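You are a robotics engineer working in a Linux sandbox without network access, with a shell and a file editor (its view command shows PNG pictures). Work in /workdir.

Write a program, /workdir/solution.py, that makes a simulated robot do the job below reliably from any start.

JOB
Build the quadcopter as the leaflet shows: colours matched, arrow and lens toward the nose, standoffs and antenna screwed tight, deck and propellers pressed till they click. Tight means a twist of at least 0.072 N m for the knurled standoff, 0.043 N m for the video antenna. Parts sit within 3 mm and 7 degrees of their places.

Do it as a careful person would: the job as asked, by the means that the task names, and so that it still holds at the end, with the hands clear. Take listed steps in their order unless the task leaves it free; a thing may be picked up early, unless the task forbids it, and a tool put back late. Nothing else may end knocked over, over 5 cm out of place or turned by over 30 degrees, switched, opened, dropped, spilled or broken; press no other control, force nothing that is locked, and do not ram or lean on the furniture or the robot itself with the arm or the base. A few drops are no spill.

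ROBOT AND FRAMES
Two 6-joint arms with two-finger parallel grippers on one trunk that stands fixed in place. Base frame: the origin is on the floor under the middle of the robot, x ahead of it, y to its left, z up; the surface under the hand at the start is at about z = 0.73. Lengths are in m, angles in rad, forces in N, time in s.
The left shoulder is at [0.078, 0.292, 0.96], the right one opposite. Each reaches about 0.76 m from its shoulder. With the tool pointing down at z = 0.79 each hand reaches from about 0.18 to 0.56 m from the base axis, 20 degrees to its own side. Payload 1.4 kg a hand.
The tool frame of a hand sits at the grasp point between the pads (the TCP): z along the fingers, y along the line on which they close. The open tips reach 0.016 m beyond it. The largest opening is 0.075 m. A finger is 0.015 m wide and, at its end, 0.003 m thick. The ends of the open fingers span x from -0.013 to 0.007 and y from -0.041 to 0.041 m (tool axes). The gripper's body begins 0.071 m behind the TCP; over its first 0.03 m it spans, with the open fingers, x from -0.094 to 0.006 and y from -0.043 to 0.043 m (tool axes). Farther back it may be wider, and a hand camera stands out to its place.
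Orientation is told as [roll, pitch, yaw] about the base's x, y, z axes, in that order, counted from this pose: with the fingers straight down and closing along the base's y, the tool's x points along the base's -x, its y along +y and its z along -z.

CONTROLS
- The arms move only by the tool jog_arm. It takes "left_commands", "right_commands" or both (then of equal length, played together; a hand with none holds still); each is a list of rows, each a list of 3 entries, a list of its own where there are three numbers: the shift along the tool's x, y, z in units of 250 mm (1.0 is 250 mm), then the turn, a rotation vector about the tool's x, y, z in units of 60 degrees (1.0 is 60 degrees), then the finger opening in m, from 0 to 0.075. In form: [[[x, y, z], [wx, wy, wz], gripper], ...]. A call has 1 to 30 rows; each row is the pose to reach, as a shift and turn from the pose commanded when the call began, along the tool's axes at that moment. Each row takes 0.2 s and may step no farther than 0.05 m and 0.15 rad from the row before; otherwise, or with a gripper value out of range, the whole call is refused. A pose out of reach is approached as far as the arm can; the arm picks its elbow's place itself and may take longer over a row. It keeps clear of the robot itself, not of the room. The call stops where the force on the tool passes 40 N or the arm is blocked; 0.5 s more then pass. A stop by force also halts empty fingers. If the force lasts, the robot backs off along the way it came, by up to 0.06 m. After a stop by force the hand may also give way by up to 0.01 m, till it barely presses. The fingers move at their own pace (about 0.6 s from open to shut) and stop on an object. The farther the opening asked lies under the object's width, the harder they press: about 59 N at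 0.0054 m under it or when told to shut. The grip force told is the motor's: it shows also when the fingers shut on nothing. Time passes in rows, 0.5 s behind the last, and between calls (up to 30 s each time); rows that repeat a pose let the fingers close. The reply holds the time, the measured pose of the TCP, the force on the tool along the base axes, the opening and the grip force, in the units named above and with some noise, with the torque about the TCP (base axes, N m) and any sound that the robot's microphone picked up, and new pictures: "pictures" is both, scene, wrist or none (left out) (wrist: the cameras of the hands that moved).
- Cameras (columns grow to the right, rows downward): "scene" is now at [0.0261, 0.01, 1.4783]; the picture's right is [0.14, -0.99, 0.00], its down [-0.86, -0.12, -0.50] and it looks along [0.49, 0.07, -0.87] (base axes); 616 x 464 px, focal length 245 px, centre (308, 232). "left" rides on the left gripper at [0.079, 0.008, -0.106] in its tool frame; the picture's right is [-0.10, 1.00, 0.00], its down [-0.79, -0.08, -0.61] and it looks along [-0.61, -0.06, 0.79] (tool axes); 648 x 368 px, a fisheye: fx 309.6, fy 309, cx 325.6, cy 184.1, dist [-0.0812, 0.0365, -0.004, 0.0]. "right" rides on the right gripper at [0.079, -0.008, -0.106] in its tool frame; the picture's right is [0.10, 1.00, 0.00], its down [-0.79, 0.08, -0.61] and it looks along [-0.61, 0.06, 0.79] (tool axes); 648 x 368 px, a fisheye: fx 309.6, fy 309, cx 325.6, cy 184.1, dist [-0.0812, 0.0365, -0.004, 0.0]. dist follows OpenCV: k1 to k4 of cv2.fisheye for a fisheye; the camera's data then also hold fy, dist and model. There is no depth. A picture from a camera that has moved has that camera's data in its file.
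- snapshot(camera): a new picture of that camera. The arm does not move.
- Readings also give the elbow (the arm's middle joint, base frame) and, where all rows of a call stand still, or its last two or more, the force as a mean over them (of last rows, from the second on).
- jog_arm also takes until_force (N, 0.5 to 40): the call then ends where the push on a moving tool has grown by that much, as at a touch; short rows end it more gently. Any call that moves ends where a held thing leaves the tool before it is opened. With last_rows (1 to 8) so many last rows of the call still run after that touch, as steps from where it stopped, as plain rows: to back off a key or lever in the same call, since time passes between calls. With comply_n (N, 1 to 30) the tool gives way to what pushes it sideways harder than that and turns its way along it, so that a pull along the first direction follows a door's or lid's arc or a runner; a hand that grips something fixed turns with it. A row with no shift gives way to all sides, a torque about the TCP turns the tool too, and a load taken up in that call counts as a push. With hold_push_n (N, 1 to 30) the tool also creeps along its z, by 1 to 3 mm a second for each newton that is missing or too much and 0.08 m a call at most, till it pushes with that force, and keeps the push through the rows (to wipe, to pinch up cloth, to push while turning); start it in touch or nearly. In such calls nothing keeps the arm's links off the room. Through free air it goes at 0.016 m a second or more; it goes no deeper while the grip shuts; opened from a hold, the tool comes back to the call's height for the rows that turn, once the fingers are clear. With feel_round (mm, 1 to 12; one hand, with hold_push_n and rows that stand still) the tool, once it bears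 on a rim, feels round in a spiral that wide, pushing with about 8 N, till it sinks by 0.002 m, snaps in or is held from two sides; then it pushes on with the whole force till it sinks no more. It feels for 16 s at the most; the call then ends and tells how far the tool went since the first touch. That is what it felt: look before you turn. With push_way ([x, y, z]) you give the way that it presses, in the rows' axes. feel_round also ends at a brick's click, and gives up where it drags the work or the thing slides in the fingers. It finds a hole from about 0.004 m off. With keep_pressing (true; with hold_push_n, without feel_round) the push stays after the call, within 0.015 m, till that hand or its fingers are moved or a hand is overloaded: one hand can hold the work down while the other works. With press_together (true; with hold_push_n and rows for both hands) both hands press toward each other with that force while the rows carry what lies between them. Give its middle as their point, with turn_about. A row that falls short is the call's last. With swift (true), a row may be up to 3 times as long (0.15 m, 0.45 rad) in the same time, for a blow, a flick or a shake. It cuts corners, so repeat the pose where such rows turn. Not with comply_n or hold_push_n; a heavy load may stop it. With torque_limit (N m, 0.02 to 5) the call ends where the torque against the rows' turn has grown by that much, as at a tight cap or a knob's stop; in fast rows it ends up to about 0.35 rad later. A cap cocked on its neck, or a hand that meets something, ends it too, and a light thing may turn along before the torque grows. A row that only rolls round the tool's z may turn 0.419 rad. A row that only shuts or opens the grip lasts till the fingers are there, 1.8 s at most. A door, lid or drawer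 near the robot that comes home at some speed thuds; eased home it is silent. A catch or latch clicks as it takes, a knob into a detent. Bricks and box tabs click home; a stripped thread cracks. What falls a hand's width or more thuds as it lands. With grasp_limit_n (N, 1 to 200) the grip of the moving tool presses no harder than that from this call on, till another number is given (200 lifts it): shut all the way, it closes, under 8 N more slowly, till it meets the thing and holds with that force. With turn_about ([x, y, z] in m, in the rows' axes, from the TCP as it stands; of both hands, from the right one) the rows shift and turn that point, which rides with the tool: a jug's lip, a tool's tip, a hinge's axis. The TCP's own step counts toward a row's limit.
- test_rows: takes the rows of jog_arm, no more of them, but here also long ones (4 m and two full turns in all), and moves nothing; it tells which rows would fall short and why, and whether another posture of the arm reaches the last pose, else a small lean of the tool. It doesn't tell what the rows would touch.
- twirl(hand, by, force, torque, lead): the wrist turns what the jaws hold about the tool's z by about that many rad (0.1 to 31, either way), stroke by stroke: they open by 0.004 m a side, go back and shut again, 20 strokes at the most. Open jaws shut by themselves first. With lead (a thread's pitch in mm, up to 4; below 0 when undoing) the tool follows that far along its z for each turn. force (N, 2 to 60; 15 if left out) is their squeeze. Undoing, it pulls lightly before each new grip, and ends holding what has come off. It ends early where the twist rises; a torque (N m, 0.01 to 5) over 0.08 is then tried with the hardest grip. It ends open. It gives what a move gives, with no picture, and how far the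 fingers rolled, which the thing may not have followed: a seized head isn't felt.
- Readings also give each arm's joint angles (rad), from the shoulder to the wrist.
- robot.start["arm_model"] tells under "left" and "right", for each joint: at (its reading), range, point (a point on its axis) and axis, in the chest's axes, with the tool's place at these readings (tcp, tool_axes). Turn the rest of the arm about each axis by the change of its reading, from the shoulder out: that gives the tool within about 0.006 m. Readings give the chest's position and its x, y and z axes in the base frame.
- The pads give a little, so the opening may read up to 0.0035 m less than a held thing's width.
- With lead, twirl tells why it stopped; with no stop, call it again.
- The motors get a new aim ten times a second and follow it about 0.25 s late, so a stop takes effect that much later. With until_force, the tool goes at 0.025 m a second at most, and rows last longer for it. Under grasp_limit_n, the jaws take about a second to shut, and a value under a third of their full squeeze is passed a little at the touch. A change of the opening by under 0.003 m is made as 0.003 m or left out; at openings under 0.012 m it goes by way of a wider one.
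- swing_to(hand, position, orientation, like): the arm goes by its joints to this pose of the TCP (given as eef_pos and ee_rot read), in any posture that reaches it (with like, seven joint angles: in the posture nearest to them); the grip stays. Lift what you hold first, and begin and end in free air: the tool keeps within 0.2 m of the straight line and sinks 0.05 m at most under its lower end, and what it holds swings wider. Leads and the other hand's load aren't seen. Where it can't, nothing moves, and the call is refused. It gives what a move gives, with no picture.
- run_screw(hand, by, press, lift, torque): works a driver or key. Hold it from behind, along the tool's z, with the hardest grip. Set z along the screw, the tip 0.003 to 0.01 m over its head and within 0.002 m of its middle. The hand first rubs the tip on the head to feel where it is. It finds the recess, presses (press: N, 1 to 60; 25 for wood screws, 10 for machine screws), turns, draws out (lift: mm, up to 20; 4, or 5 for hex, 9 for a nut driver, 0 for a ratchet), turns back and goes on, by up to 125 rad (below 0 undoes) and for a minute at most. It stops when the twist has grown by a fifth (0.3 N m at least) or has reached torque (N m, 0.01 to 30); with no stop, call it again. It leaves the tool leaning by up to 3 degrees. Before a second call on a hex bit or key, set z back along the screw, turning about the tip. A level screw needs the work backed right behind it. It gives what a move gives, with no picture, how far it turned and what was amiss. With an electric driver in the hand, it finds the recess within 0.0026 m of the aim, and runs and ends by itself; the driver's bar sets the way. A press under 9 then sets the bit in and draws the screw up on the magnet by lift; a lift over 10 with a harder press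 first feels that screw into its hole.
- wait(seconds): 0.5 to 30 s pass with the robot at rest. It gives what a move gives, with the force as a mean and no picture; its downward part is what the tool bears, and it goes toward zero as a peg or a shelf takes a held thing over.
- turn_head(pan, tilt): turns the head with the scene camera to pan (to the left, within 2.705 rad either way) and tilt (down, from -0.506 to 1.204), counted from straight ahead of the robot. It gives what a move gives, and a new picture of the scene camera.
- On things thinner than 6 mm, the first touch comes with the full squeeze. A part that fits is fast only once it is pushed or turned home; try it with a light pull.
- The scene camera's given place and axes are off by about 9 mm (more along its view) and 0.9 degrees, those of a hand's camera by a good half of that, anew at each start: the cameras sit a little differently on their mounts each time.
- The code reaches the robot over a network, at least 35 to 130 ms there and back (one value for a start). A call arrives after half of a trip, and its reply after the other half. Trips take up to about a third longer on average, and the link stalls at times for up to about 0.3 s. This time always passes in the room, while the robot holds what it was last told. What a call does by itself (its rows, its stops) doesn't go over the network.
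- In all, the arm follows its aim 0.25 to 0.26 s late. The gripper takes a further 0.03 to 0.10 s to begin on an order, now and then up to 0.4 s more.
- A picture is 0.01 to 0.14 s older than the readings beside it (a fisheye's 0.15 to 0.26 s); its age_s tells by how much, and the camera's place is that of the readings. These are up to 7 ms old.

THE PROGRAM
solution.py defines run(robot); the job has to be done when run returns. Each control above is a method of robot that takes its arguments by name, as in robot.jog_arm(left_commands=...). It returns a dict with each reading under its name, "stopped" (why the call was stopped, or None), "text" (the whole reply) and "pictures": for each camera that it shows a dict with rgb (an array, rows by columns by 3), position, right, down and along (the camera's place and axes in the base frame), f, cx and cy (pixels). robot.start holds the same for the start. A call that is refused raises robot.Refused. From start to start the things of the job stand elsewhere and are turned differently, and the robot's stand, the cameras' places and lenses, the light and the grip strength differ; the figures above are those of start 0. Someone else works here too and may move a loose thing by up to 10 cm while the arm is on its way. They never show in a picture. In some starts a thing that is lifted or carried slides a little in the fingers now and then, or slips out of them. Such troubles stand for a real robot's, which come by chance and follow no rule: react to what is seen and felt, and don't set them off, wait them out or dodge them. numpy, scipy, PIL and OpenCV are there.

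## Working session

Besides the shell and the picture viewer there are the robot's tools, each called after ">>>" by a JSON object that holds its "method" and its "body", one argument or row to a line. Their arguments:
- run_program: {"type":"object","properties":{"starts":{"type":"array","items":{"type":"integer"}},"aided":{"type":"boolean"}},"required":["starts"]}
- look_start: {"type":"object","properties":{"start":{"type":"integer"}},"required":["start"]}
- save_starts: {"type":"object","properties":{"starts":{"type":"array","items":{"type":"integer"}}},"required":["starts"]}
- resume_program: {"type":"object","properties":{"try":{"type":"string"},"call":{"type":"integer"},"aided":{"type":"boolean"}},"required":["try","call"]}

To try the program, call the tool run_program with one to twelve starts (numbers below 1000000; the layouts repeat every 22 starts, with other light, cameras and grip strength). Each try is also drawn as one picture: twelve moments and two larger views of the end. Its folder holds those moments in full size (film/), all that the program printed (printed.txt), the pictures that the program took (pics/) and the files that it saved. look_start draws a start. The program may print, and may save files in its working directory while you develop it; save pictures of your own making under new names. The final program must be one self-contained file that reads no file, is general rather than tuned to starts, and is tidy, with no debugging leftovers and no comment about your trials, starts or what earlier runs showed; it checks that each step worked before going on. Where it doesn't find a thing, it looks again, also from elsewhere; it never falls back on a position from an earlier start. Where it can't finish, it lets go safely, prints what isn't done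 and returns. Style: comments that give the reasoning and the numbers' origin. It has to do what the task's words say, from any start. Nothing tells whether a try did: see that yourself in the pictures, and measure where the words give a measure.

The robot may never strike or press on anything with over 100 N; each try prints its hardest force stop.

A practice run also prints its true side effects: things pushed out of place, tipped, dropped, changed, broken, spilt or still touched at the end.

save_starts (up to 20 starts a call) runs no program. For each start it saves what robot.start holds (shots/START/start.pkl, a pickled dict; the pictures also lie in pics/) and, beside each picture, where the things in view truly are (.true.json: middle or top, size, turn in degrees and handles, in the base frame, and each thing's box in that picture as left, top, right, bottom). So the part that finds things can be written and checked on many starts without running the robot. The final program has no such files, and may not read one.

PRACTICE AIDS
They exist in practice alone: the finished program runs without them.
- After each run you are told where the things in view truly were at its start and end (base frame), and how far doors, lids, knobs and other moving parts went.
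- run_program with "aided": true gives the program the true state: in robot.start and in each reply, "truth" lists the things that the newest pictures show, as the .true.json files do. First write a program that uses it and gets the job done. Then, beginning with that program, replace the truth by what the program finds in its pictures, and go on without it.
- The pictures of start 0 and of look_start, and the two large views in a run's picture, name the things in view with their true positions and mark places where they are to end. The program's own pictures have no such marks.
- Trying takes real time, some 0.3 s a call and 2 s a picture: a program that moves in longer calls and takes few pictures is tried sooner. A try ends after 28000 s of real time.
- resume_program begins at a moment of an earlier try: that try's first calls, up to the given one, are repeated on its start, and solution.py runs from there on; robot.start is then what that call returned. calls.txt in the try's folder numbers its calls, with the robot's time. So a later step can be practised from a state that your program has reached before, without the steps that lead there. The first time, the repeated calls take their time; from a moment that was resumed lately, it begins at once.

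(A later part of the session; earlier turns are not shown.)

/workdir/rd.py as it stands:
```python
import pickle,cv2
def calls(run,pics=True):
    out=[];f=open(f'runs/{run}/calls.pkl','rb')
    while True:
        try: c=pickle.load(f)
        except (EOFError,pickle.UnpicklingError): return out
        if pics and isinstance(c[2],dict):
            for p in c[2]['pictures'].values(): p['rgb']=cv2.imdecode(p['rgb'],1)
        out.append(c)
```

```bash
cd /workdir; grep -vE "fit |look " runs/014_start58/log.txt | sed 's/  */ /g' | cut -c1-250 | head -90
```

```text
33 30 found 
33 30 variant 3
33 30 STEP frame
33 30 plan red arm [340 96 748] right lean 30 cost 8.6 to None [615 -393 714] pad [53.4 0.0 21.3]
40 74 descended 1 [0.1 -0.5 -0.1] F [-0.6 -0.4 1.2]
42 77 picked, gap 14.9 of 15.9
47 87 descended 1 [1.5 -1.3 2.5] F [-3.4 1.7 0.3]
51 90 plan frame [502 35 745] left lean 15 cost 2.4 to 0 [410 110 730] pad [0.0 0.0 17.3]
57 106 descended 1 [0.2 -0.1 -1.1] F [-2.6 2.0 0.2]
59 109 picked, gap 62.9 of 64.0
67 121 descended 3 [2.2 -1.9 3.4] F [-2.7 1.4 5.0]
72 126 STEP standoff
72 126 plan standoff [372 -69 736] right lean 0 cost 19.4 to None [391 -16 736] pad [3.3 -3.3 16.7]
81 148 descended 1 [-0.5 0.8 0.3] F [-2.1 -0.5 1.5]
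83 151 picked, gap 10.8 of 12.0
88 161 descended 1 [-0.0 0.5 1.4] F [-0.6 0.1 2.6]
92 165 plan standoff [373 -5 736] right lean 37 cost 11.8 to None [288 -13 730] pad [3.3 -3.3 16.7]
95 177 TROUBLE the standoff isn't where it was
95 177 STEP standoff
96 179 plan standoff [552 -85 736] right lean 15 cost 20.2 to None [371 -56 736] pad [2.3 -2.3 16.7]
102 189 descended 1 [-1.9 -0.8 -3.1] F [-0.6 -1.6 0.5]
104 191 picked, gap 10.8 of 12.0
113 207 descended 3 [-0.6 1.0 3.2] F [-0.8 -0.6 5.7]
117 210 plan standoff [356 -42 736] right lean 38 cost 11.9 to None [288 -13 730] pad [3.3 -3.3 16.7]
121 223 plan standoff [372 -6 736] right lean 38 cost 11.9 to None [288 -13 730] pad [3.3 -3.3 16.7]
123 227 TROUBLE the standoff isn't where it was
123 227 STEP standoff
124 229 plan standoff [458 -309 736] right lean 45 cost 13.9 to None [378 -3 730] pad [3.3 -3.3 27.0]
131 243 descended 1 [-0.8 1.0 0.0] F [0.0 0.3 1.1]
133 246 picked, gap 10.5 of 12.0
141 261 descended 3 [0.3 0.2 5.0] F [-2.3 -2.2 5.4]
145 264 plan standoff [374 -1 748] left lean 0 cost 2.7 to 19 [436 84 753] pad [-1.3 0.7 30.3]
154 286 descended 2 [1.5 -1.5 -1.4] F [-1.7 2.2 -0.5]
156 288 picked, gap 10.5 of 12.0
159 292 off seat [-1.4 0.0 31.7][1.8 -0.0 -0.3]
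162 297 hop 0 aim [0.0 0.0] landed [-2.5 0.7 0.1]
165 300 hop 1 aim [0.0 0.0] landed [1.1 -0.6 0.2]
167 301 off seat [-3.3 1.3 11.9][0.4 0.4 0.9]
169 304 hop 2 aim [-0.2 0.0] landed [1.7 -1.2 0.7]
172 308 hop 3 aim [-0.2 0.0] landed [0.3 -0.8 0.5]
175 312 hop 4 aim [-0.2 0.2] landed [-1.5 -0.3 -3.3]
176 313 lowered True [-1.4 -0.1 4.8] F [1.0 0.1 5.2]
177 313 off seat [-1.9 -0.9 8.2][1.2 -2.0 0.7]
177 313 TRUTH 16 [('er frame', [0.403, 0.113, 0.745], -180.0, 0)]
177 313 range -285 -465 now 37
180 316 TRUTH 16 [('er frame', [0.403, 0.113, 0.745], -180.0, 0)]
180 316 z 8.6 hand off [1.0 1.4 0.6] frame [413.5 108.6 730.1] -179.8
183 319 back, hand off [0.7 1.4 -0.2] frame [413.7 109.0 730.1] -179.8
185 322 gripped gap 11.1 squeeze 10.6 off [-0.6 -1.0 -0.9]
186 326 twist -1.05 got -1.04 F [-1.5 1.3 4.3] M [0.08 -0.01 0.01] moved [2.0 -0.2 -0.7] lag [6 36 -2 4 19 -4] gap 11.1 left joints allow a turn about the tool's z of: [2.793, -1.396]
187 328 twist -1.05 got -1.04 F [2.1 -1.3 3.8] M [0.03 -0.02 0.02] moved [-0.1 -2.2 -0.1] lag [4 7 15 -10 5 -7] gap 11.1 left joints allow a turn about the tool's z of: [1.745, -2.443]
188 331 twist -1.05 got -1.05 F [-0.3 0.1 3.5] M [0.03 -0.02 0.00] moved [-1.8 -0.9 -0.4] lag [5 7 16 -18 1 -2] gap 11.1 left joints allow a turn about the tool's z of: [0.698, -3.491]
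191 333 TRUTH 16 [('er frame', [0.403, 0.113, 0.745], 180.0, 0), ('standoff', [0.427, 0.083, 0.774], 51.0, 0)]
191 333 z 1.0 hand off [0.9 -1.4 -2.0] frame [413.3 108.8 730.1] 179.6
194 340 back, hand off [1.0 0.2 0.3] frame [413.6 109.3 730.2] 179.7
195 342 gripped gap 10.8 squeeze 15.0 off [0.6 0.8 0.3]
196 345 twist -1.05 got -1.04 F [-3.7 1.8 3.5] M [0.03 -0.08 -0.02] moved [-0.5 0.0 -0.8] lag [6 26 14 -20 18 -5] gap 10.8 left joints allow a turn about the tool's z of: [2.793, -1.396]
197 348 twist -1.05 got -1.04 F [2.9 -0.9 2.2] M [-0.01 -0.01 0.01] moved [-0.1 -1.0 0.1] lag [5 10 11 -20 6 -7] gap 10.8 left joints allow a turn about the tool's z of: [1.745, -2.443]
198 350 twist -1.05 got -1.04 F [1.6 -1.8 3.2] M [-0.02 0.00 0.06] moved [-0.2 0.1 -0.2] lag [7 10 11 -10 -3 -4] gap 10.8 left joints allow a turn about the tool's z of: [0.698, -3.316]
201 352 TRUTH 16 [('er frame', [0.404, 0.112, 0.745], -180.0, 0), ('standoff', [0.428, 0.083, 0.774], -128.0, 0)]
201 352 z 1.2 hand off [-0.3 -0.0 -0.2] frame [413.9 108.9 730.2] 179.9
204 359 back, hand off [1.2 0.1 0.8] frame [414.1 109.4 730.2] -179.9
205 361 gripped gap 10.8 squeeze 15.4 off [0.7 0.8 0.9]
206 364 twist -1.05 got -1.04 F [-0.3 0.6 2.7] M [-0.03 -0.02 0.07] moved [-1.4 -0.5 -0.9] lag [3 29 8 -17 20 -9] gap 10.8 left joints allow a turn about the tool's z of: [2.793, -1.396]
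207 366 twist -1.05 got -1.05 F [2.0 -0.9 3.0] M [0.00 -0.03 0.01] moved [-0.2 -0.5 -0.2] lag [5 4 20 -29 8 -4] gap 10.8 left joints allow a turn about the tool's z of: [1.745, -2.443]
208 369 twist -1.05 got -1.04 F [1.1 -1.2 3.2] M [0.00 -0.02 0.01] moved [0.1 0.0 -0.1] lag [8 7 17 -15 -2 -6] gap 10.8 left joints allow a turn about the tool's z of: [0.698, -3.316]
211 371 TRUTH 16 [('er frame', [0.404, 0.113, 0.745], 179.0, 0), ('standoff', [0.427, 0.083, 0.774], 54.0, 0)]
211 371 z 0.9 hand off [0.5 -0.8 -0.3] frame [414.1 109.3 730.2] 178.8
214 378 back, hand off [0.4 -0.4 0.2] frame [414.6 109.7 730.2] 178.9
215 380 gripped gap 11.1 squeeze 11.3 off [0.1 0.2 0.2]
216 383 twist -1.05 got -1.04 F [-0.5 0.2 5.0] M [0.00 -0.02 0.00] moved [-1.3 -0.2 -0.7] lag [4 32 3 -14 21 -6] gap 11.1 left joints allow a turn about the tool's z of: [2.793, -1.396]
217 385 twist -1.05 got -1.05 F [-1.6 0.9 2.2] M [0.06 -0.04 0.04] moved [-0.2 0.0 -0.5] lag [6 7 13 -22 6 -3] gap 11.1 left joints allow a turn about the tool's z of: [1.745, -2.443]
218 388 twist -1.05 got -1.04 F [2.3 -1.1 4.0] M [-0.01 0.02 0.03] moved [0.0 -0.2 0.2] lag [6 10 14 -11 -6 -7] gap 11.1 left joints allow a turn about the tool's z of: [0.698, -3.491]
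221 390 TRUTH 16 [('er frame', [0.404, 0.114, 0.745], 178.0, 0), ('standoff', [0.427, 0.084, 0.773], -126.0, 0)]
221 390 z 1.2 hand off [0.8 -0.3 -0.8] frame [414.1 110.3 730.2] 178.2
224 397 back, hand off [0.7 0.5 0.1] frame [414.3 110.5 730.2] 178.4
225 399 gripped gap 10.8 squeeze 14.8 off [0.9 -0.0 0.0]
226 401 twist -1.05 got -1.04 F [-2.7 1.1 3.3] M [0.01 -0.03 0.05] moved [-0.8 -0.6 -1.0] lag [6 31 3 -10 20 -3] gap 10.8 left joints allow a turn about the tool's z of: [2.793, -1.396]
227 404 twist -1.05 got -1.04 F [3.8 -1.1 3.8] M [0.01 0.00 0.03] moved [0.1 -0.6 0.3] lag [5 7 16 -25 -0 -5] gap 10.8 left joints allow a turn about the tool's z of: [1.745, -2.443]
228 406 twist -1.05 got -1.04 F [1.1 -1.7 4.1] M [-0.01 -0.04 0.03] moved [0.1 0.1 -0.1] lag [7 3 24 -22 -4 -4] gap 10.8 left joints allow a turn about the tool's z of: [0.698, -3.491]
231 408 TRUTH 16 [('er frame', [0.404, 0.114, 0.745], 178.0, 0), ('standoff', [0.427, 0.084, 0.773], 54.0, 0)]
231 408 z 1.4 hand off [0.4 -1.4 -1.1] frame [414.3 110.8 730.2] 177.9
234 416 back, hand off [1.3 0.4 0.1] frame [414.3 111.0 730.3] 178.0
235 417 gripped gap 10.8 squeeze 15.5 off [1.0 1.1 -0.0]
236 420 twist -1.05 got -1.05 F [-3.1 1.5 3.7] M [0.01 -0.05 0.05] moved [-1.3 -0.8 -1.2] lag [4 24 15 -21 17 -4] gap 10.8 left joints allow a turn about the tool's z of: [2.793, -1.396]
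237 422 twist -1.05 got -1.05 F [2.3 -1.6 4.1] M [0.00 0.03 0.05] moved [0.2 -0.4 0.1] lag [4 4 21 -29 0 -3] gap 10.8 left joints allow a turn about the tool's z of: [1.745, -2.443]
238 424 twist -1.05 got -1.04 F [2.0 -1.9 2.8] M [-0.03 -0.01 0.05] moved [0.0 0.2 0.1] lag [6 11 11 -9 -9 -5] gap 10.8 left joints allow a turn about the tool's z of: [0.698, -3.491]
241 427 TRUTH 16 [('er frame', [0.404, 0.114, 0.745], 178.0, 0), ('standoff', [0.427, 0.084, 0.773], -125.0, 0)]
241 427 z 1.0 hand off [0.2 -1.3 -0.8] frame [414.3 110.8 730.3] 178.1
244 434 back, hand off [0.2 -0.2 0.0] frame [414.5 110.9 730.3] 178.1
```

```bash
cd /workdir; cat > sc <<'E'
#!/bin/bash
grep -E "TRUTH|twist|HARDER|STEP|TROUBLE|STOP|SOUND|CRASH|hop|lowered|gripped" runs/${1/_/_start}/log.txt | awk -v a=$2 -v b=$3 '$1>=a && $1<=b' | cut -d' ' -f1,3- | sed -E 's/  */ /g; s/(left|right) joints allow[^]]*\]//; s/ lag \[[^]]*\]//; s/TRUTH 16 //; s/er frame/fr/; s/ off \[.*//' | tr -d "',()" | cut -c1-${4:-150}
E
chmod +x sc; ./sc 014_58 244 500
```

```text
245 gripped gap 10.8 squeeze 10.3
246 twist -1.05 got -1.05 F [-3.1 0.7 4.3] M [-0.03 -0.03 0.05] moved [-0.3 -0.6 -1.0] gap 11.1 
247 twist -1.05 got -1.04 F [2.9 -2.0 3.6] M [0.00 0.00 0.06] moved [0.3 -0.8 -0.2] gap 11.1 
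248 twist -1.05 got -1.04 F [1.3 -1.8 3.3] M [-0.06 0.03 0.05] moved [-0.5 -0.3 -0.1] gap 11.1 
251 [fr [0.404 0.114 0.745] 178.0 0 standoff [0.427 0.084 0.772] 55.0 0]
256 gripped gap 10.8 squeeze 14.7
257 twist -1.05 got -1.04 F [-1.9 -0.5 5.8] M [0.03 -0.05 0.02] moved [0.7 -0.4 -1.1] gap 10.8 
258 twist -1.05 got -1.04 F [-2.2 0.9 2.6] M [0.03 -0.03 0.02] moved [0.0 -1.4 -0.1] gap 10.8 
259 twist -1.05 got -1.04 F [3.4 -2.5 3.7] M [0.00 -0.02 0.05] moved [-1.4 -0.5 0.2] gap 10.8 
262 [fr [0.408 0.116 0.745] 172.0 0 standoff [0.428 0.085 0.772] -124.0 0]
266 gripped gap 10.8 squeeze 15.8
267 twist -1.05 got -1.04 F [-0.9 1.3 3.3] M [-0.04 -0.02 0.04] moved [-0.3 -0.0 -3.1] gap 10.8 
268 twist -1.05 got -1.04 F [1.4 -1.5 0.6] M [0.08 -0.02 0.04] moved [0.1 -1.7 -2.4] gap 11.1 
269 twist -1.05 got -1.04 F [3.2 -3.0 1.2] M [0.10 -0.02 0.01] moved [-1.3 -0.2 -2.3] gap 11.1 
272 [fr [0.41 0.119 0.745] 166.0 0 standoff [0.427 0.085 0.772] -133.0 0]
277 gripped gap 10.8 squeeze 14.9
277 HARDER 12 4 0.3
278 twist -0.12 got -0.11 F [-3.1 -0.2 3.3] M [0.04 -0.02 0.08] moved [-0.2 2.6 -0.8] gap 10.8 
279 twist -0.12 got -0.12 F [-3.4 0.4 3.0] M [0.04 -0.01 0.06] moved [0.5 -0.2 -0.5] gap 10.8 
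280 twist -0.12 got -0.12 F [-0.9 0.3 2.3] M [-0.01 0.01 0.05] moved [-0.4 -1.1 0.0] gap 10.8 
281 twist -0.12 got -0.12 F [-2.4 0.8 3.5] M [-0.01 -0.04 0.05] moved [-0.0 0.1 -0.4] gap 10.8 
284 [fr [0.413 0.121 0.745] 160.0 0]
289 gripped gap 10.5 squeeze 27.1
289 HARDER 25 8 0.3
290 twist -0.12 got -0.12 F [-2.6 1.6 8.6] M [-0.05 -0.06 0.01] moved [0.0 1.1 -1.3] gap 10.8 
291 twist -0.12 got -0.11 F [-1.4 0.2 7.9] M [0.01 -0.06 0.08] moved [0.7 1.2 -0.2] gap 10.8 
292 twist -0.12 got -0.11 F [-1.8 0.9 8.3] M [0.00 -0.09 0.10] moved [-0.0 -0.6 -0.3] gap 10.8 
293 twist -0.12 got -0.11 F [-2.3 1.1 7.8] M [-0.01 -0.02 0.10] moved [0.0 -0.8 -0.2] gap 10.5 
299 [fr [0.413 0.122 0.745] 159.0 0]
299 STEP antenna
330 hop 0 aim [0.0 0.0] landed [-0.3 -0.3 -3.9]
331 lowered True [-0.5 -0.6 3.3] F [0.0 -1.2 4.4]
332 [fr [0.413 0.121 0.746] 160.0 0  antenna [0.439 0.191 0.788] 96.0 0]
335 [fr [0.413 0.121 0.745] 160.0 0  antenna [0.438 0.191 0.788] 96.0 0]
339 gripped gap 14.6 squeeze 22.6
340 twist -1.05 got -1.05 F [-2.2 0.6 4.4] M [0.03 -0.14 0.05] moved [-0.8 0.5 -0.6] gap 14.6 
341 twist -1.05 got -1.05 F [3.1 -1.6 4.1] M [-0.03 -0.03 -0.01] moved [0.4 0.1 0.2] gap 14.6 
342 twist -1.05 got -1.04 F [3.2 -1.3 3.0] M [0.02 -0.05 0.05] moved [0.0 -0.4 -0.0] gap 14.6 
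345 [fr [0.409 0.124 0.745] 156.0 0]
350 gripped gap 14.9 squeeze 23.0
351 twist -1.05 got -1.04 F [-1.6 0.6 4.2] M [0.05 -0.05 0.02] moved [1.7 0.8 -0.5] gap 14.9 
352 twist -1.05 got -1.04 F [-1.2 0.9 2.0] M [0.03 0.00 0.01] moved [0.3 -1.1 -0.1] gap 14.9 
353 twist -1.05 got -1.04 F [-1.2 -0.2 4.1] M [-0.02 -0.05 0.03] moved [-0.6 -0.3 -0.4] gap 14.9 
356 [fr [0.405 0.127 0.745] 154.0 0]
361 gripped gap 14.9 squeeze 22.1
362 twist -1.05 got -1.04 F [-2.4 -0.4 3.6] M [-0.02 -0.06 0.01] moved [0.4 0.1 -0.7] gap 14.9 
363 twist -1.05 got -1.05 F [2.4 -0.6 3.0] M [0.06 0.03 0.02] moved [0.2 -0.7 0.2] gap 14.9 
364 twist -1.05 got -1.05 F [1.2 -0.9 3.5] M [0.05 -0.02 -0.01] moved [0.1 -0.4 -0.2] gap 14.9 
367 [fr [0.399 0.131 0.745] 148.0 0]
371 gripped gap 14.9 squeeze 23.4
372 twist -1.05 got -1.04 F [-3.2 -0.1 3.1] M [0.03 -0.08 0.03] moved [-0.4 0.1 -0.4] gap 14.9 
373 twist -1.05 got -1.05 F [3.0 0.0 3.3] M [0.03 -0.01 0.05] moved [0.5 -0.4 0.2] gap 14.9 
374 twist -1.05 got -1.04 F [2.5 -1.1 4.4] M [0.00 -0.06 0.04] moved [1.0 0.3 0.0] gap 14.9 
377 [fr [0.393 0.138 0.745] 140.0 0]
382 gripped gap 14.6 squeeze 23.4
383 twist -1.05 got -1.05 F [1.9 -0.5 5.8] M [0.07 0.00 0.02] moved [2.2 0.0 -0.5] gap 14.6 
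384 twist -1.05 got -1.04 F [2.2 -0.4 3.7] M [0.03 0.00 0.00] moved [0.1 -1.6 0.1] gap 14.6 
385 twist -1.05 got -1.04 F [1.2 -1.2 4.0] M [0.03 -0.04 0.01] moved [-1.6 -1.6 -0.3] gap 14.6 
388 [fr [0.389 0.142 0.745] 136.0 0]
393 gripped gap 14.6 squeeze 21.6
394 twist -1.05 got -1.04 F [-2.2 1.6 4.4] M [0.07 -0.04 0.04] moved [1.1 0.5 -0.8] gap 14.6 
395 twist -1.05 got -1.04 F [0.9 -0.8 3.7] M [0.04 0.00 0.02] moved [-0.0 -1.2 -0.1] gap 14.6 
396 twist -1.05 got -1.04 F [1.6 0.4 3.9] M [0.00 -0.01 0.01] moved [-0.7 -0.8 -0.1] gap 14.6 
399 [fr [0.386 0.145 0.745] 133.0 0  antenna [0.44 0.195 0.786] 96.0 0]
403 gripped gap 14.9 squeeze 12.5
403 HARDER 12 4 0.3
404 twist -0.12 got -0.11 F [-2.9 1.7 5.8] M [-0.06 -0.01 0.06] moved [-0.6 0.5 -0.6] gap 14.9 
405 twist -0.12 got -0.11 F [-3.4 0.4 5.0] M [-0.02 -0.08 0.02] moved [0.4 0.3 0.0] gap 14.9 
406 twist -0.12 got -0.11 F [-0.9 -0.5 4.6] M [-0.01 -0.10 0.04] moved [0.6 -1.2 0.0] gap 14.9 
407 twist -0.12 got -0.11 F [-1.1 0.2 4.5] M [-0.02 -0.01 0.06] moved [1.0 0.1 0.2] gap 14.9 
410 [fr [0.38 0.158 0.745] 121.0 0  antenna [0.443 0.196 0.786] 70.0 0]
414 gripped gap 14.6 squeeze 23.4
414 HARDER 25 8 0.3
415 twist -0.12 got -0.11 F [-2.5 -0.6 7.8] M [-0.07 -0.06 0.06] moved [-0.0 1.6 -1.3] gap 14.6 
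416 twist -0.12 got -0.12 F [-2.7 0.3 9.2] M [-0.10 -0.14 0.06] moved [0.7 -0.5 0.3] gap 14.6 
417 twist -0.12 got -0.12 F [-0.1 -0.2 8.2] M [-0.04 -0.04 0.02] moved [1.1 -1.0 0.0] gap 14.6 
418 twist -0.12 got -0.11 F [-2.9 0.5 8.5] M [-0.03 -0.07 0.04] moved [0.6 -0.0 -0.3] gap 14.6 
421 [fr [0.376 0.174 0.745] 108.0 0  antenna [0.447 0.196 0.786] 44.0 0]
426 gripped gap 14.3 squeeze 51.6
426 HARDER 200 14 0.6
427 twist -0.12 got -0.10 F [-0.5 1.1 14.3] M [-0.01 -0.06 0.17] moved [0.4 1.0 -1.2] gap 14.3 
428 twist -0.12 got -0.10 F [-0.8 -0.3 15.0] M [-0.01 -0.04 0.10] moved [1.3 -0.2 -0.1] gap 14.3 
429 twist -0.12 got -0.10 F [-0.8 0.3 14.7] M [0.02 -0.06 0.11] moved [0.5 -0.2 0.0] gap 14.3 
430 twist -0.12 got -0.10 F [-2.0 1.1 13.8] M [0.04 -0.10 0.13] moved [0.2 -0.3 -0.2] gap 14.3 
436 TROUBLE the frame isnt where it was
436 STEP antenna
446 CRASH Traceback most recent call last:
446 STEP antenna
446 CRASH Traceback most recent call last:
```

```bash
cd /workdir; ./sc 014_57 0 500 130 | grep -v "gripped" | awk '/twist/{ printf "  tw %s Mz %s dz %s%s;", $5, $13, $17, (NF>19?" "$20" "$21" "$22" "$23" "$24" "$25" "$26:""); next} {print}' | cut -c1-260; grep -A12 CRASH runs/014_start58/log.txt | head -30
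```

```text
34 STEP frame
52 STEP red arm
65 hop 0 aim [0.0 0.0] landed [-0.0 -0.3 -4.2]
66 lowered True [0.2 0.1 1.8] F [-0.2 0.2 0.2]
70 STEP red arm
81 hop 0 aim [0.0 0.0] landed [1.4 -0.7 0.5]
84 hop 1 aim [0.0 0.0] landed [-1.6 -0.1 0.8]
88 hop 2 aim [0.0 0.0] landed [-1.5 0.2 -5.2]
89 lowered True [-1.1 -0.1 0.9] F [0.8 -1.0 3.0]
93 STEP blue arm
106 hop 0 aim [0.0 0.0] landed [-0.4 1.3 -4.6]
107 lowered True [-0.8 0.9 1.1] F [-1.8 0.3 0.9]
111 STEP blue arm
123 hop 0 aim [0.0 0.0] landed [-1.0 0.2 -5.2]
124 lowered True [-0.3 1.1 0.4] F [-0.1 -0.2 3.6]
128 STEP clamp plate
140 hop 0 aim [0.0 0.0] landed [0.9 -0.1 -3.6]
141 lowered True [0.5 -0.7 0.9] F [-1.7 0.1 2.6]
145 STEP standoff
150 TROUBLE the standoff isnt where it was
150 STEP standoff
165 STOP stopped in row 1 right hand: the force on the tool passed its limit at 40 N the readings are from after the stop; the com
179 TROUBLE the standoff isnt in the fingers as it was
179 STEP standoff
206 hop 0 aim [0.0 0.0] landed [-0.7 0.6 -0.4]
209 hop 1 aim [0.2 -0.2] landed [2.6 0.5 -0.5]
214 hop 2 aim [0.2 -0.2] landed [-0.3 -0.4 -0.3]
217 hop 3 aim [0.5 0.0] landed [0.9 -0.7 -0.0]
220 hop 4 aim [0.2 0.2] landed [1.2 -0.4 -0.0]
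225 hop 5 aim [0.0 0.5] landed [-1.3 0.3 -3.4]
226 lowered True [-1.3 0.1 4.6] F [0.5 -0.4 3.4]
227 [fr [0.434 0.169 0.746] -9.0 0 standoff [0.462 0.194 0.775] -60.0 0]
230 [fr [0.434 0.169 0.745] -9.0 0 standoff [0.462 0.193 0.775] -60.0 0]
  tw -1.04 Mz 0.07] dz -1.3] / stops so far: 1 the hardest;  tw -1.05 Mz 0.03] dz 0.5] / stops so far: 1 the hardest;  tw -1.05 Mz 0.06] dz -0.2] / stops so far: 1 the hardest;241 [fr [0.434 0.169 0.745] -9.0 0 standoff [0.462 0.194 0.774] 120.0 0]
  tw -1.04 Mz 0.05] dz -0.8] / stops so far: 1 the hardest;  tw -1.04 Mz 0.07] dz 0.2] / stops so far: 1 the hardest;  tw -1.04 Mz 0.02] dz -0.1] / stops so far: 1 the hardest;252 [fr [0.434 0.169 0.745] -9.0 0 standoff [0.462 0.194 0.774] -59.0 0]
  tw -1.04 Mz 0.02] dz -0.9] / stops so far: 1 the hardest;  tw -1.04 Mz 0.03] dz 0.0] / stops so far: 1 the hardest;  tw -1.04 Mz 0.02] dz -0.4] / stops so far: 1 the hardest;263 [fr [0.434 0.169 0.745] -9.0 0 standoff [0.462 0.194 0.774] 121.0 0]
  tw -1.04 Mz 0.01] dz -1.1] / stops so far: 1 the hardest;  tw -1.04 Mz 0.04] dz 0.6] / stops so far: 1 the hardest;  tw -1.04 Mz -0.01] dz -0.5] / stops so far: 1 the hardest;274 [fr [0.434 0.169 0.745] -9.0 0 standoff [0.462 0.194 0.773] -58.0 0]
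  tw -1.04 Mz 0.02] dz -0.5] / stops so far: 1 the hardest;  tw -1.04 Mz 0.04] dz 0.2] / stops so far: 1 the hardest;  tw -1.05 Mz 0.00] dz -0.3] / stops so far: 1 the hardest;284 [fr [0.434 0.17 0.745] -10.0 0 standoff [0.463 0.194 0.773] 122.0 0]
  tw -1.04 Mz 0.04] dz -1.0] / stops so far: 1 the hardest;  tw -1.05 Mz 0.03] dz -0.0] / stops so far: 1 the hardest;  tw -1.05 Mz 0.02] dz 0.0] / stops so far: 1 the hardest;296 [fr [0.434 0.17 0.745] -10.0 0 standoff [0.463 0.194 0.773] -59.0 0]
  tw -1.04 Mz 0.01] dz -1.4] / stops so far: 1 the hardest;  tw -1.04 Mz 0.05] dz 0.6] / stops so far: 1 the hardest;  tw -1.04 Mz 0.05] dz -0.0] / stops so far: 1 the hardest;307 [fr [0.434 0.17 0.745] -11.0 0 standoff [0.463 0.194 0.772] 122.0 0]
  tw -1.04 Mz 0.03] dz -0.8] / stops so far: 1 the hardest;  tw -1.04 Mz 0.02] dz 0.2] / stops so far: 1 the hardest;  tw -1.04 Mz 0.07] dz -0.1] / stops so far: 1 the hardest;317 [fr [0.434 0.17 0.746] -11.0 0 standoff [0.463 0.194 0.772] -57.0 0]
  tw -1.04 Mz 0.04] dz -3.2] / stops so far: 1 the hardest;  tw -1.04 Mz 0.03] dz -1.6] / stops so far: 1 the hardest;  tw -1.04 Mz 0.04] dz -2.0] / stops so far: 1 the hardest;328 [fr [0.434 0.17 0.746] -11.0 0 standoff [0.463 0.194 0.772] -62.0 0]
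333 HARDER 12 4 0.3
  tw -0.12 Mz 0.05] dz -1.3] / stops so far: 1 the hardest;  tw -0.11 Mz 0.05] dz -0.5] / stops so far: 1 the hardest;  tw -0.12 Mz 0.02] dz -0.4] / stops so far: 1 the hardest;  tw -0.12 Mz 0.04] dz -0.3] / stops so far: 1 the hardest;340 [fr [0.434 0.17 0.74
345 HARDER 25 8 0.3
  tw -0.11 Mz 0.08] dz -1.8] / stops so far: 1 the hardest;  tw -0.11 Mz 0.10] dz -0.2] / stops so far: 1 the hardest;  tw -0.11 Mz 0.06] dz -0.7] / stops so far: 1 the hardest;  tw -0.12 Mz 0.04] dz -0.5] / stops so far: 1 the hardest;355 [fr [0.434 0.17 0.74
446 770 CRASH Traceback (most recent call last):
  File "solution.py", line 2466, in step
    f(*a);return True
    ~^^^^
  File "solution.py", line 2345, in install
    thing = min((thing for thing in world.all(kind) if not thing.built), key=lambda thing: (not thing.found, norm(thing.middle - world.frame.middle)))
ValueError: min() iterable argument is empty

446 770 STEP antenna
446 770 CRASH Traceback (most recent call last):
  File "solution.py", line 2466, in step
    f(*a);return True
    ~^^^^
  File "solution.py", line 2345, in install
    thing = min((thing for thing in world.all(kind) if not thing.built), key=lambda thing: (not thing.found, norm(thing.middle - world.frame.middle)))
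ValueError: min() iterable argument is empty
```

```bash
cd /workdir; ./sc 014_44 0 500 130 | grep -v "gripped" | awk '/twist/{ printf "  tw %s Mz %s dz %s%s;", $5, $13, $17, (NF>19?" "$20" "$21" "$22" "$23" "$24" "$25" "$26:""); next} {print}' | cut -c1-260; cat v/m1.txt | cut -c1-1000
```

```text
33 STEP frame
66 STEP antenna
101 hop 0 aim [0.0 0.0] landed [0.9 -1.5 0.5]
104 hop 1 aim [0.0 0.0] landed [-0.6 0.2 -3.7]
105 lowered True [-0.9 -1.1 3.4] F [-0.7 -0.3 4.1]
106 [fr [0.399 0.09 0.746] -140.0 0]
109 [fr [0.399 0.09 0.745] -140.0 0]
  tw -1.04 Mz 0.03] dz -0.3];  tw -1.05 Mz 0.03] dz 0.1];  tw -1.04 Mz 0.01] dz 0.0];119 [fr [0.395 0.089 0.745] -143.0 0]
  tw -1.04 Mz 0.06] dz -0.3];  tw -1.04 Mz 0.06] dz 0.2];  tw -1.04 Mz 0.02] dz 0.1];129 [fr [0.392 0.088 0.745] -146.0 0]
  tw -1.04 Mz 0.03] dz -0.4];  tw -1.05 Mz 0.04] dz 0.2];  tw -1.04 Mz 0.01] dz 0.2];139 [fr [0.39 0.087 0.745] -148.0 0]
  tw -1.04 Mz 0.08] dz -0.4];  tw -1.04 Mz 0.06] dz 0.1];  tw -1.04 Mz 0.05] dz -0.1];149 [fr [0.387 0.087 0.745] -150.0 0]
  tw -1.04 Mz 0.04] dz -0.5];  tw -1.04 Mz 0.06] dz 0.4];  tw -1.05 Mz 0.03] dz -0.1];159 [fr [0.384 0.086 0.745] -153.0 0]
  tw -1.04 Mz 0.04] dz -0.5];  tw -1.04 Mz 0.02] dz 0.2];  tw -1.04 Mz 0.07] dz 0.0];170 [fr [0.382 0.086 0.745] -155.0 0]
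  tw -1.04 Mz 0.02] dz -0.2];  tw -1.04 Mz 0.02] dz 0.2];  tw -1.04 Mz 0.06] dz 0.4];180 TROUBLE the frame isnt where it was
180 STEP antenna
258 TROUBLE the frame is nowhere to be seen
258 STEP antenna
335 TROUBLE the frame is nowhere to be seen
47 cpu 74 robot 654 331 67 frame:r4/7> r0/2 site [ 0.37 -0.05] -0 | arm:l0/3 | arm:l8/3 | arm:l32/14> l0/3 | arm:l23/3 | plate:r0/3 | stand:r45/18> l0/2 | stand:r0/20> r37/13> l0/3 | stand:r46/26> l45/13> l0/2 | stand:l115/inf TROUBLE no grip fits the standoff | board:r37/12> r8/4 | contr:l15/3 | recei:l0/inf TROUBLE no grip fits the receiver | camer:r25/8> r0/2 | anten:r31/10> r0/3 | deck:r3/2 TROUBLE the deck doesn't click HIT(16, [0.38, -0.05, 0.76]) | batte:r15/2 | prope:l15/4 TROUBLE the red propeller doesn't click HIT(31, [0.45, 0.05, 0.74]) | prope:l1/inf TROUBLE no grip fits the red propeller | prope:l7/3 TROUBLE the blue propeller doesn't click HIT(23, [0.29, 0.03, 0.75]) | prope:l45/12 TROUBLE the blue propeller doesn't click HIT(25, [0.28, 0.05, 0.74])
48 cpu 49 robot 664 331 63 frame:r30/7> l0/2 site [0.44 0.16] -20 | arm:l33/8 | arm:l0/3 | arm:l43/10 | arm:l30/11> l0/3 | plate:r0/10> l0/3 | stand:r45/15> l0/3 | stand:r0/19> r37/12> l0/3 | stand:l88/inf TROUBLE no grip fits the standoff | stand:l88/inf TROUBLE no grip fits the standoff | board:l15/3 | contr:r30/3 | recei:l15/2 | camer:r0/6> l7/2 | anten:r26/9> l0/3 | deck:r30/3 TROUBLE the deck doesn't click HIT(61, [0.42, 0.09, 0.76]) | batte:r52/8 | prope:l8/4 TROUBLE the red propeller doesn't click HIT(18, [0.32, 0.11, 0.76]) | prope:l7/9 TROUBLE the red propeller doesn't click HIT(12, [0.32, 0.12, 0.76]) | prope:l7/3 TROUBLE the blue propeller doesn't click HIT(28, [0.39, 0.27, 0.75]) | prope:l7/9 TROUBLE the blue propeller doesn't click HIT(11, [0.38, 0.27, 0.76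])
59 cpu 89 robot 690 360 71 frame:r8/6> r15/3 site [0.38 0.01] 180 | arm:l1/3 | arm:r0/3 | arm:l8/3 | arm:l30/10> l0/3 | plate:r2/3 | stand:r0/21> l37/13> r0/3 | stand:r0/20> r37/13> l0/3 | stand:r0/20> r37/12> l0/3 | stand:r32/11> r0/3 | board:r8/4 | contr:r15/3 | recei:r28/3 | camer:r0/2 | anten:r45/12> l0/3 | deck:r0/2 TROUBLE the deck doesn't click HIT(22, [0.39, 0.01, 0.75]) | batte:r8/2 | prope:l8/3 TROUBLE the red propeller doesn't click HIT(26, [0.46, 0.1, 0.74]) | prope:l1/inf TROUBLE no grip fits the red propeller | prope:l7/4 TROUBLE the blue propeller doesn't click HIT(14, [0.29, 0.11, 0.76]) | prope:l45/9 TROUBLE the blue propeller doesn't click HIT(24, [0.29, 0.11, 0.74])
60 cpu 60 robot 686 375 84 frame:l0/5> l0/2 site [0.37 0.02] -0 | arm:l1/3 | arm:l15/3 | arm:l23/4 | arm:l15/3 | plate:r30/12 | stand:r23/22> l45/13> l0/3 | stand:r0/21> l8/21> l37/12> l0/3 | stand:r0/21> r0/21> r0/21> r0/21> r0/21> TROUBLE no grip takes the standoff to its place | stand:r0/21> r0/21> r0/21> r0/21> r0/21> TROUBLE no grip takes the standoff to its place | board:l8/3 | contr:r1/4 | recei:r14/2 | camer:l0/inf TROUBLE no grip fits the nose camera | anten:r12/9> r0/3 | deck:r15/2 TROUBLE the deck doesn't click HIT(20, [0.37, 0.0, 0.75]) | batte:l15/2 | prope:l7/3 TROUBLE the red propeller doesn't click HIT(30, [0.45, 0.11, 0.74]) | prope:l1/inf TROUBLE no grip fits the red propeller | prope:l30/5 TROUBLE the blue propeller doesn't click HIT(33, [0.42, -0.03, 0.72]) | prope:l1/inf TROUBLE no grip fits the blue propeller
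61 cpu 46 robot 697 350 69 frame:l8/6> r15/5> site [0.39 0.07] -103 | arm:l15/3 | arm:l8/3 | arm:l0/3 | arm:l7/3 | plate:l0/inf TROUBLE no grip fits the clamp plate | stand:r0/22> l37/16> r0/3 | stand:r45/16> r0/3 | stand:r30/27> r37/13> l0/3 | stand:r34/31> l45/14> l0/3 | board:r15/9> r23/4 | contr:r23/3 | recei:r38/6 | camer:r23/3 | anten:r13/9> l0/3 | deck:l30/3 TROUBLE the deck doesn't click HIT(16, [0.37, 0.11, 0.77]) | batte:r53/6 | prope:l37/6 TROUBLE the red propeller doesn't click HIT(21, [0.45, -0.03, 0.75]) | prope:l1/inf TROUBLE no grip fits the red propeller | prope:l7/3 TROUBLE the blue propeller doesn't click HIT(25, [0.29, 0.02, 0.75]) | prope:r46/12 TROUBLE the blue propeller doesn't click HIT(31, [0.29, -0.01, 0.74])
62 cpu 44 robot 622 322 63 frame:r0/5> l30/5 site [ 0.39 -0.06] 20 | arm:l0/3 | arm:l23/4 | arm:l15/3 | arm:l37/11> r8/3 | plate:r3/4 | stand:r15/21> l37/12> l0/2 | stand:r15/21> l37/13> l0/3 | stand:r45/15> l0/3 | stand:l90/inf TROUBLE no grip fits the standoff | board:r7/4 | contr:r7/3 | recei:r0/2 | camer:r8/2 | anten:r31/10> r0/3 | deck:r0/2 TROUBLE the deck doesn't click HIT(18, [0.39, -0.07, 0.75]) | batte:r30/3 | prope:l7/3 TROUBLE the red propeller doesn't click HIT(32, [0.43, 0.06, 0.74]) | prope:l1/inf TROUBLE no grip fits the red propeller | prope:l37/8 TROUBLE the blue propeller doesn't click HIT(19, [0.28, 0.01, 0.75]) | prope:l45/12 TROUBLE the blue propeller doesn't click HIT(27, [0.27, 0.01, 0.74])
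```

```bash
cd /workdir; cat > t5.py <<'E'
from rd import calls
for run,ns in (('014_start57',(227,355)),('014_start58',(410,))):
    for c in calls(run,False):
        if c[5] in ns:
            for t in c[2]['truth']:
                if t['centre'][2]>.7445 and any(k in t['name'] for k in('frame','arm','stand','ant')): print(c[5],t)
E
./py t5.py | cut -c1-200 | sed "s/'//g"; ./sc 014_57 328 400 | sed 's/ \/ stops.*//'; ./lg 014_57 145 180 150
```

```text
227 {name: quadcopter frame, centre: [0.434, 0.169, 0.746], size: [0.064, 0.166, 0.031], yaw: -9.0, tilt: 0, foot_top_z: [0.73, 0.761]}
227 {name: red motor arm, centre: [0.373, 0.129, 0.754], size: [0.131, 0.029, 0.048], yaw: -145.0, tilt: 0, foot_top_z: [0.73, 0.778]}
227 {name: blue motor arm, centre: [0.39, 0.236, 0.754], size: [0.131, 0.029, 0.048], yaw: 126.0, tilt: 0, foot_top_z: [0.73, 0.778]}
227 {name: red motor arm, centre: [0.497, 0.218, 0.754], size: [0.131, 0.029, 0.048], yaw: 35.0, tilt: 0, foot_top_z: [0.73, 0.778]}
227 {name: blue motor arm, centre: [0.478, 0.111, 0.754], size: [0.131, 0.029, 0.048], yaw: -55.0, tilt: 0, foot_top_z: [0.73, 0.778]}
227 {name: arm clamp plate, centre: [0.435, 0.174, 0.764], size: [0.058, 0.058, 0.026], yaw: 80.0, tilt: 0, foot_top_z: [0.751, 0.777]}
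227 {name: knurled standoff, centre: [0.462, 0.194, 0.775], size: [0.012, 0.012, 0.036], yaw: -60.0, tilt: 0, foot_top_z: [0.757, 0.793]}
355 {name: quadcopter frame, centre: [0.434, 0.17, 0.746], size: [0.064, 0.166, 0.031], yaw: -11.0, tilt: 0, foot_top_z: [0.73, 0.761]}
355 {name: red motor arm, centre: [0.373, 0.13, 0.754], size: [0.131, 0.029, 0.048], yaw: -144.0, tilt: 0, foot_top_z: [0.73, 0.778]}
355 {name: blue motor arm, centre: [0.391, 0.237, 0.754], size: [0.131, 0.029, 0.048], yaw: 126.0, tilt: 0, foot_top_z: [0.73, 0.778]}
355 {name: red motor arm, centre: [0.497, 0.219, 0.754], size: [0.131, 0.029, 0.048], yaw: 35.0, tilt: 0, foot_top_z: [0.73, 0.778]}
355 {name: blue motor arm, centre: [0.478, 0.112, 0.754], size: [0.131, 0.029, 0.048], yaw: -55.0, tilt: 0, foot_top_z: [0.73, 0.778]}
355 {name: arm clamp plate, centre: [0.435, 0.175, 0.764], size: [0.058, 0.058, 0.026], yaw: 80.0, tilt: 0, foot_top_z: [0.751, 0.777]}
355 {name: knurled standoff, centre: [0.463, 0.194, 0.772], size: [0.012, 0.012, 0.036], yaw: -69.0, tilt: 0, foot_top_z: [0.754, 0.79]}
410 {name: quadcopter frame, centre: [0.38, 0.158, 0.745], size: [0.064, 0.166, 0.031], yaw: 121.0, tilt: 0, foot_top_z: [0.73, 0.761]}
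410 {name: red motor arm, centre: [0.327, 0.328, 0.748], size: [0.131, 0.029, 0.048], yaw: 158.0, tilt: 8, foot_top_z: [0.715, 0.781]}
410 {name: blue motor arm, centre: [0.465, 0.306, 0.754], size: [0.131, 0.029, 0.048], yaw: 89.0, tilt: 0, foot_top_z: [0.73, 0.778]}
410 {name: blue motor arm, centre: [0.559, 0.164, 0.748], size: [0.131, 0.029, 0.048], yaw: -159.0, tilt: 8, foot_top_z: [0.715, 0.781]}
410 {name: knurled standoff, centre: [0.367, 0.122, 0.772], size: [0.012, 0.012, 0.036], yaw: 172.0, tilt: 0, foot_top_z: [0.754, 0.79]}
410 {name: video antenna, centre: [0.443, 0.196, 0.786], size: [0.016, 0.016, 0.073], yaw: 70.0, tilt: 0, foot_top_z: [0.749, 0.822]}
328 [fr [0.434 0.17 0.746] -11.0 0 standoff [0.463 0.194 0.772] -62.0 0]
333 gripped gap 11.0 squeeze 15.7
333 HARDER 12 4 0.3
334 twist -0.12 got -0.12 F [-0.6 0.6 3.4] M [-0.02 0.01 0.05] moved [0.0 0.6 -1.3] gap 10.8 
335 twist -0.12 got -0.11 F [-2.6 0.0 3.9] M [-0.02 -0.02 0.05] moved [0.0 0.7 -0.5] gap 11.0 
336 twist -0.12 got -0.12 F [-3.8 0.3 5.1] M [0.02 -0.03 0.02] moved [-0.0 -0.7 -0.4] gap 11.0 
337 twist -0.12 got -0.12 F [-1.8 -0.8 5.1] M [0.01 0.06 0.04] moved [-0.0 -0.8 -0.3] gap 11.0 
340 [fr [0.434 0.17 0.746] -10.0 0 standoff [0.463 0.194 0.772] -62.0 0]
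345 gripped gap 10.6 squeeze 23.7
345 HARDER 25 8 0.3
346 twist -0.12 got -0.11 F [-4.9 0.3 7.9] M [0.00 -0.04 0.08] moved [-0.3 1.3 -1.8] gap 10.6 
347 twist -0.12 got -0.11 F [-0.2 -0.8 7.9] M [0.01 0.06 0.10] moved [0.8 0.8 -0.2] gap 10.6 
348 twist -0.12 got -0.11 F [-1.8 -0.2 6.9] M [-0.02 0.05 0.06] moved [0.1 -0.2 -0.7] gap 10.8 
349 twist -0.12 got -0.12 F [-2.2 -0.3 8.3] M [0.01 0.04 0.04] moved [0.2 -0.8 -0.5] gap 10.8 
355 [fr [0.434 0.17 0.746] -11.0 0 standoff [0.463 0.194 0.772] -69.0 0]
145 fit frame q0.75 n629 [-0.2 -0.7 -0.5][0.1 0.0 -0.0]
145 fit clamp plate q0.85 n281 [0.3 0.4 -0.7][-0.9 -0.4 0.2]
145 sits [0.2 -0.3 1.3][0.9 -0.7 -0.3]
145 fit clamp plate q0.86 n275 [-0.6 -0.1 -0.5][-0.4 -0.3 0.4]
145 STEP standoff
145 plan standoff [459 -33 736] right lean 0 cost 19.8 to None [305 -91 736] pad [3.3 -3.3 14.1]
147 look right gap 19.3 F [-3.6 -2.1 0.2]
150 fit standoff q0.09 n64 [0.0 0.0 0.0][0.0 0.0 0.0]
150 fit standoff q0.13 n46 [0.0 0.0 0.0][0.0 0.0 0.0]
150 TROUBLE the standoff isn't where it was
150 STEP standoff
151 plan standoff [420 -221 736] right lean 0 cost 19.7 to None [305 -91 736] pad [3.3 -3.3 14.1]
152 look right gap 19.3 F [-2.3 0.0 0.5]
154 fit standoff q0.68 n70 [-0.2 -0.5 -0.7][0.0 -0.2 0.1]
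156 descended 1 [-2.8 0.4 -1.0] F [-2.1 -0.1 0.1]
158 picked, gap 10.6 of 12.0
159 look right gap 10.6 F [0.7 0.7 -0.6]
161 fit standoff q0.64 n70 [-0.5 -0.1 -0.4][0.1 -0.8 0.3]
164 descended 2 [0.1 0.4 2.8] F [-1.0 -0.6 6.7]
165 STOP stopped in row 1 (right hand): the force on the tool passed its limit at 40 N (the readings are from after the stop); the commanded pose is n
166 look right gap 16.7 F [0.5 0.1 -1.7]
168 fit standoff q0.71 n71 [0.2 0.6 -0.7][-0.0 -0.2 -0.6]
168 plan standoff [311 -107 736] right lean 37 cost 11.6 to None [310 192 730] pad [3.3 -3.3 19.3]
170 look right gap 19.6 F [-0.5 0.2 0.9]
171 fit standoff q0.73 n55 [-0.2 0.8 -0.7][-0.1 0.0 -0.0]
173 descended 1 [-0.9 -0.3 -0.9] F [0.6 0.1 0.8]
175 picked, gap 10.8 of 12.0
177 look right gap 10.6 F [-0.2 -0.6 0.6]
179 fit standoff q0.33 n43 [0.0 0.0 0.0][0.0 0.0 0.0]
179 fit standoff q0.32 n60 [0.0 0.0 0.0][0.0 0.0 0.0]
179 fit standoff q0.33 n52 [0.0 0.0 0.0][0.0 0.0 0.0]
179 fit standoff q0.33 n73 [0.0 0.0 0.0][0.0 0.0 0.0]
179 fit standoff q0.29 n54 [0.0 0.0 0.0][0.0 0.0 0.0]
179 fit standoff q0.24 n74 [0.0 0.0 0.0][0.0 0.0 0.0]
179 fit standoff q0.21 n51 [0.0 0.0 0.0][0.0 0.0 0.0]
179 fit standoff q0.30 n73 [0.0 0.0 0.0][0.0 0.0 0.0]
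179 TROUBLE the standoff isn't in the fingers as it was
179 STEP standoff
```

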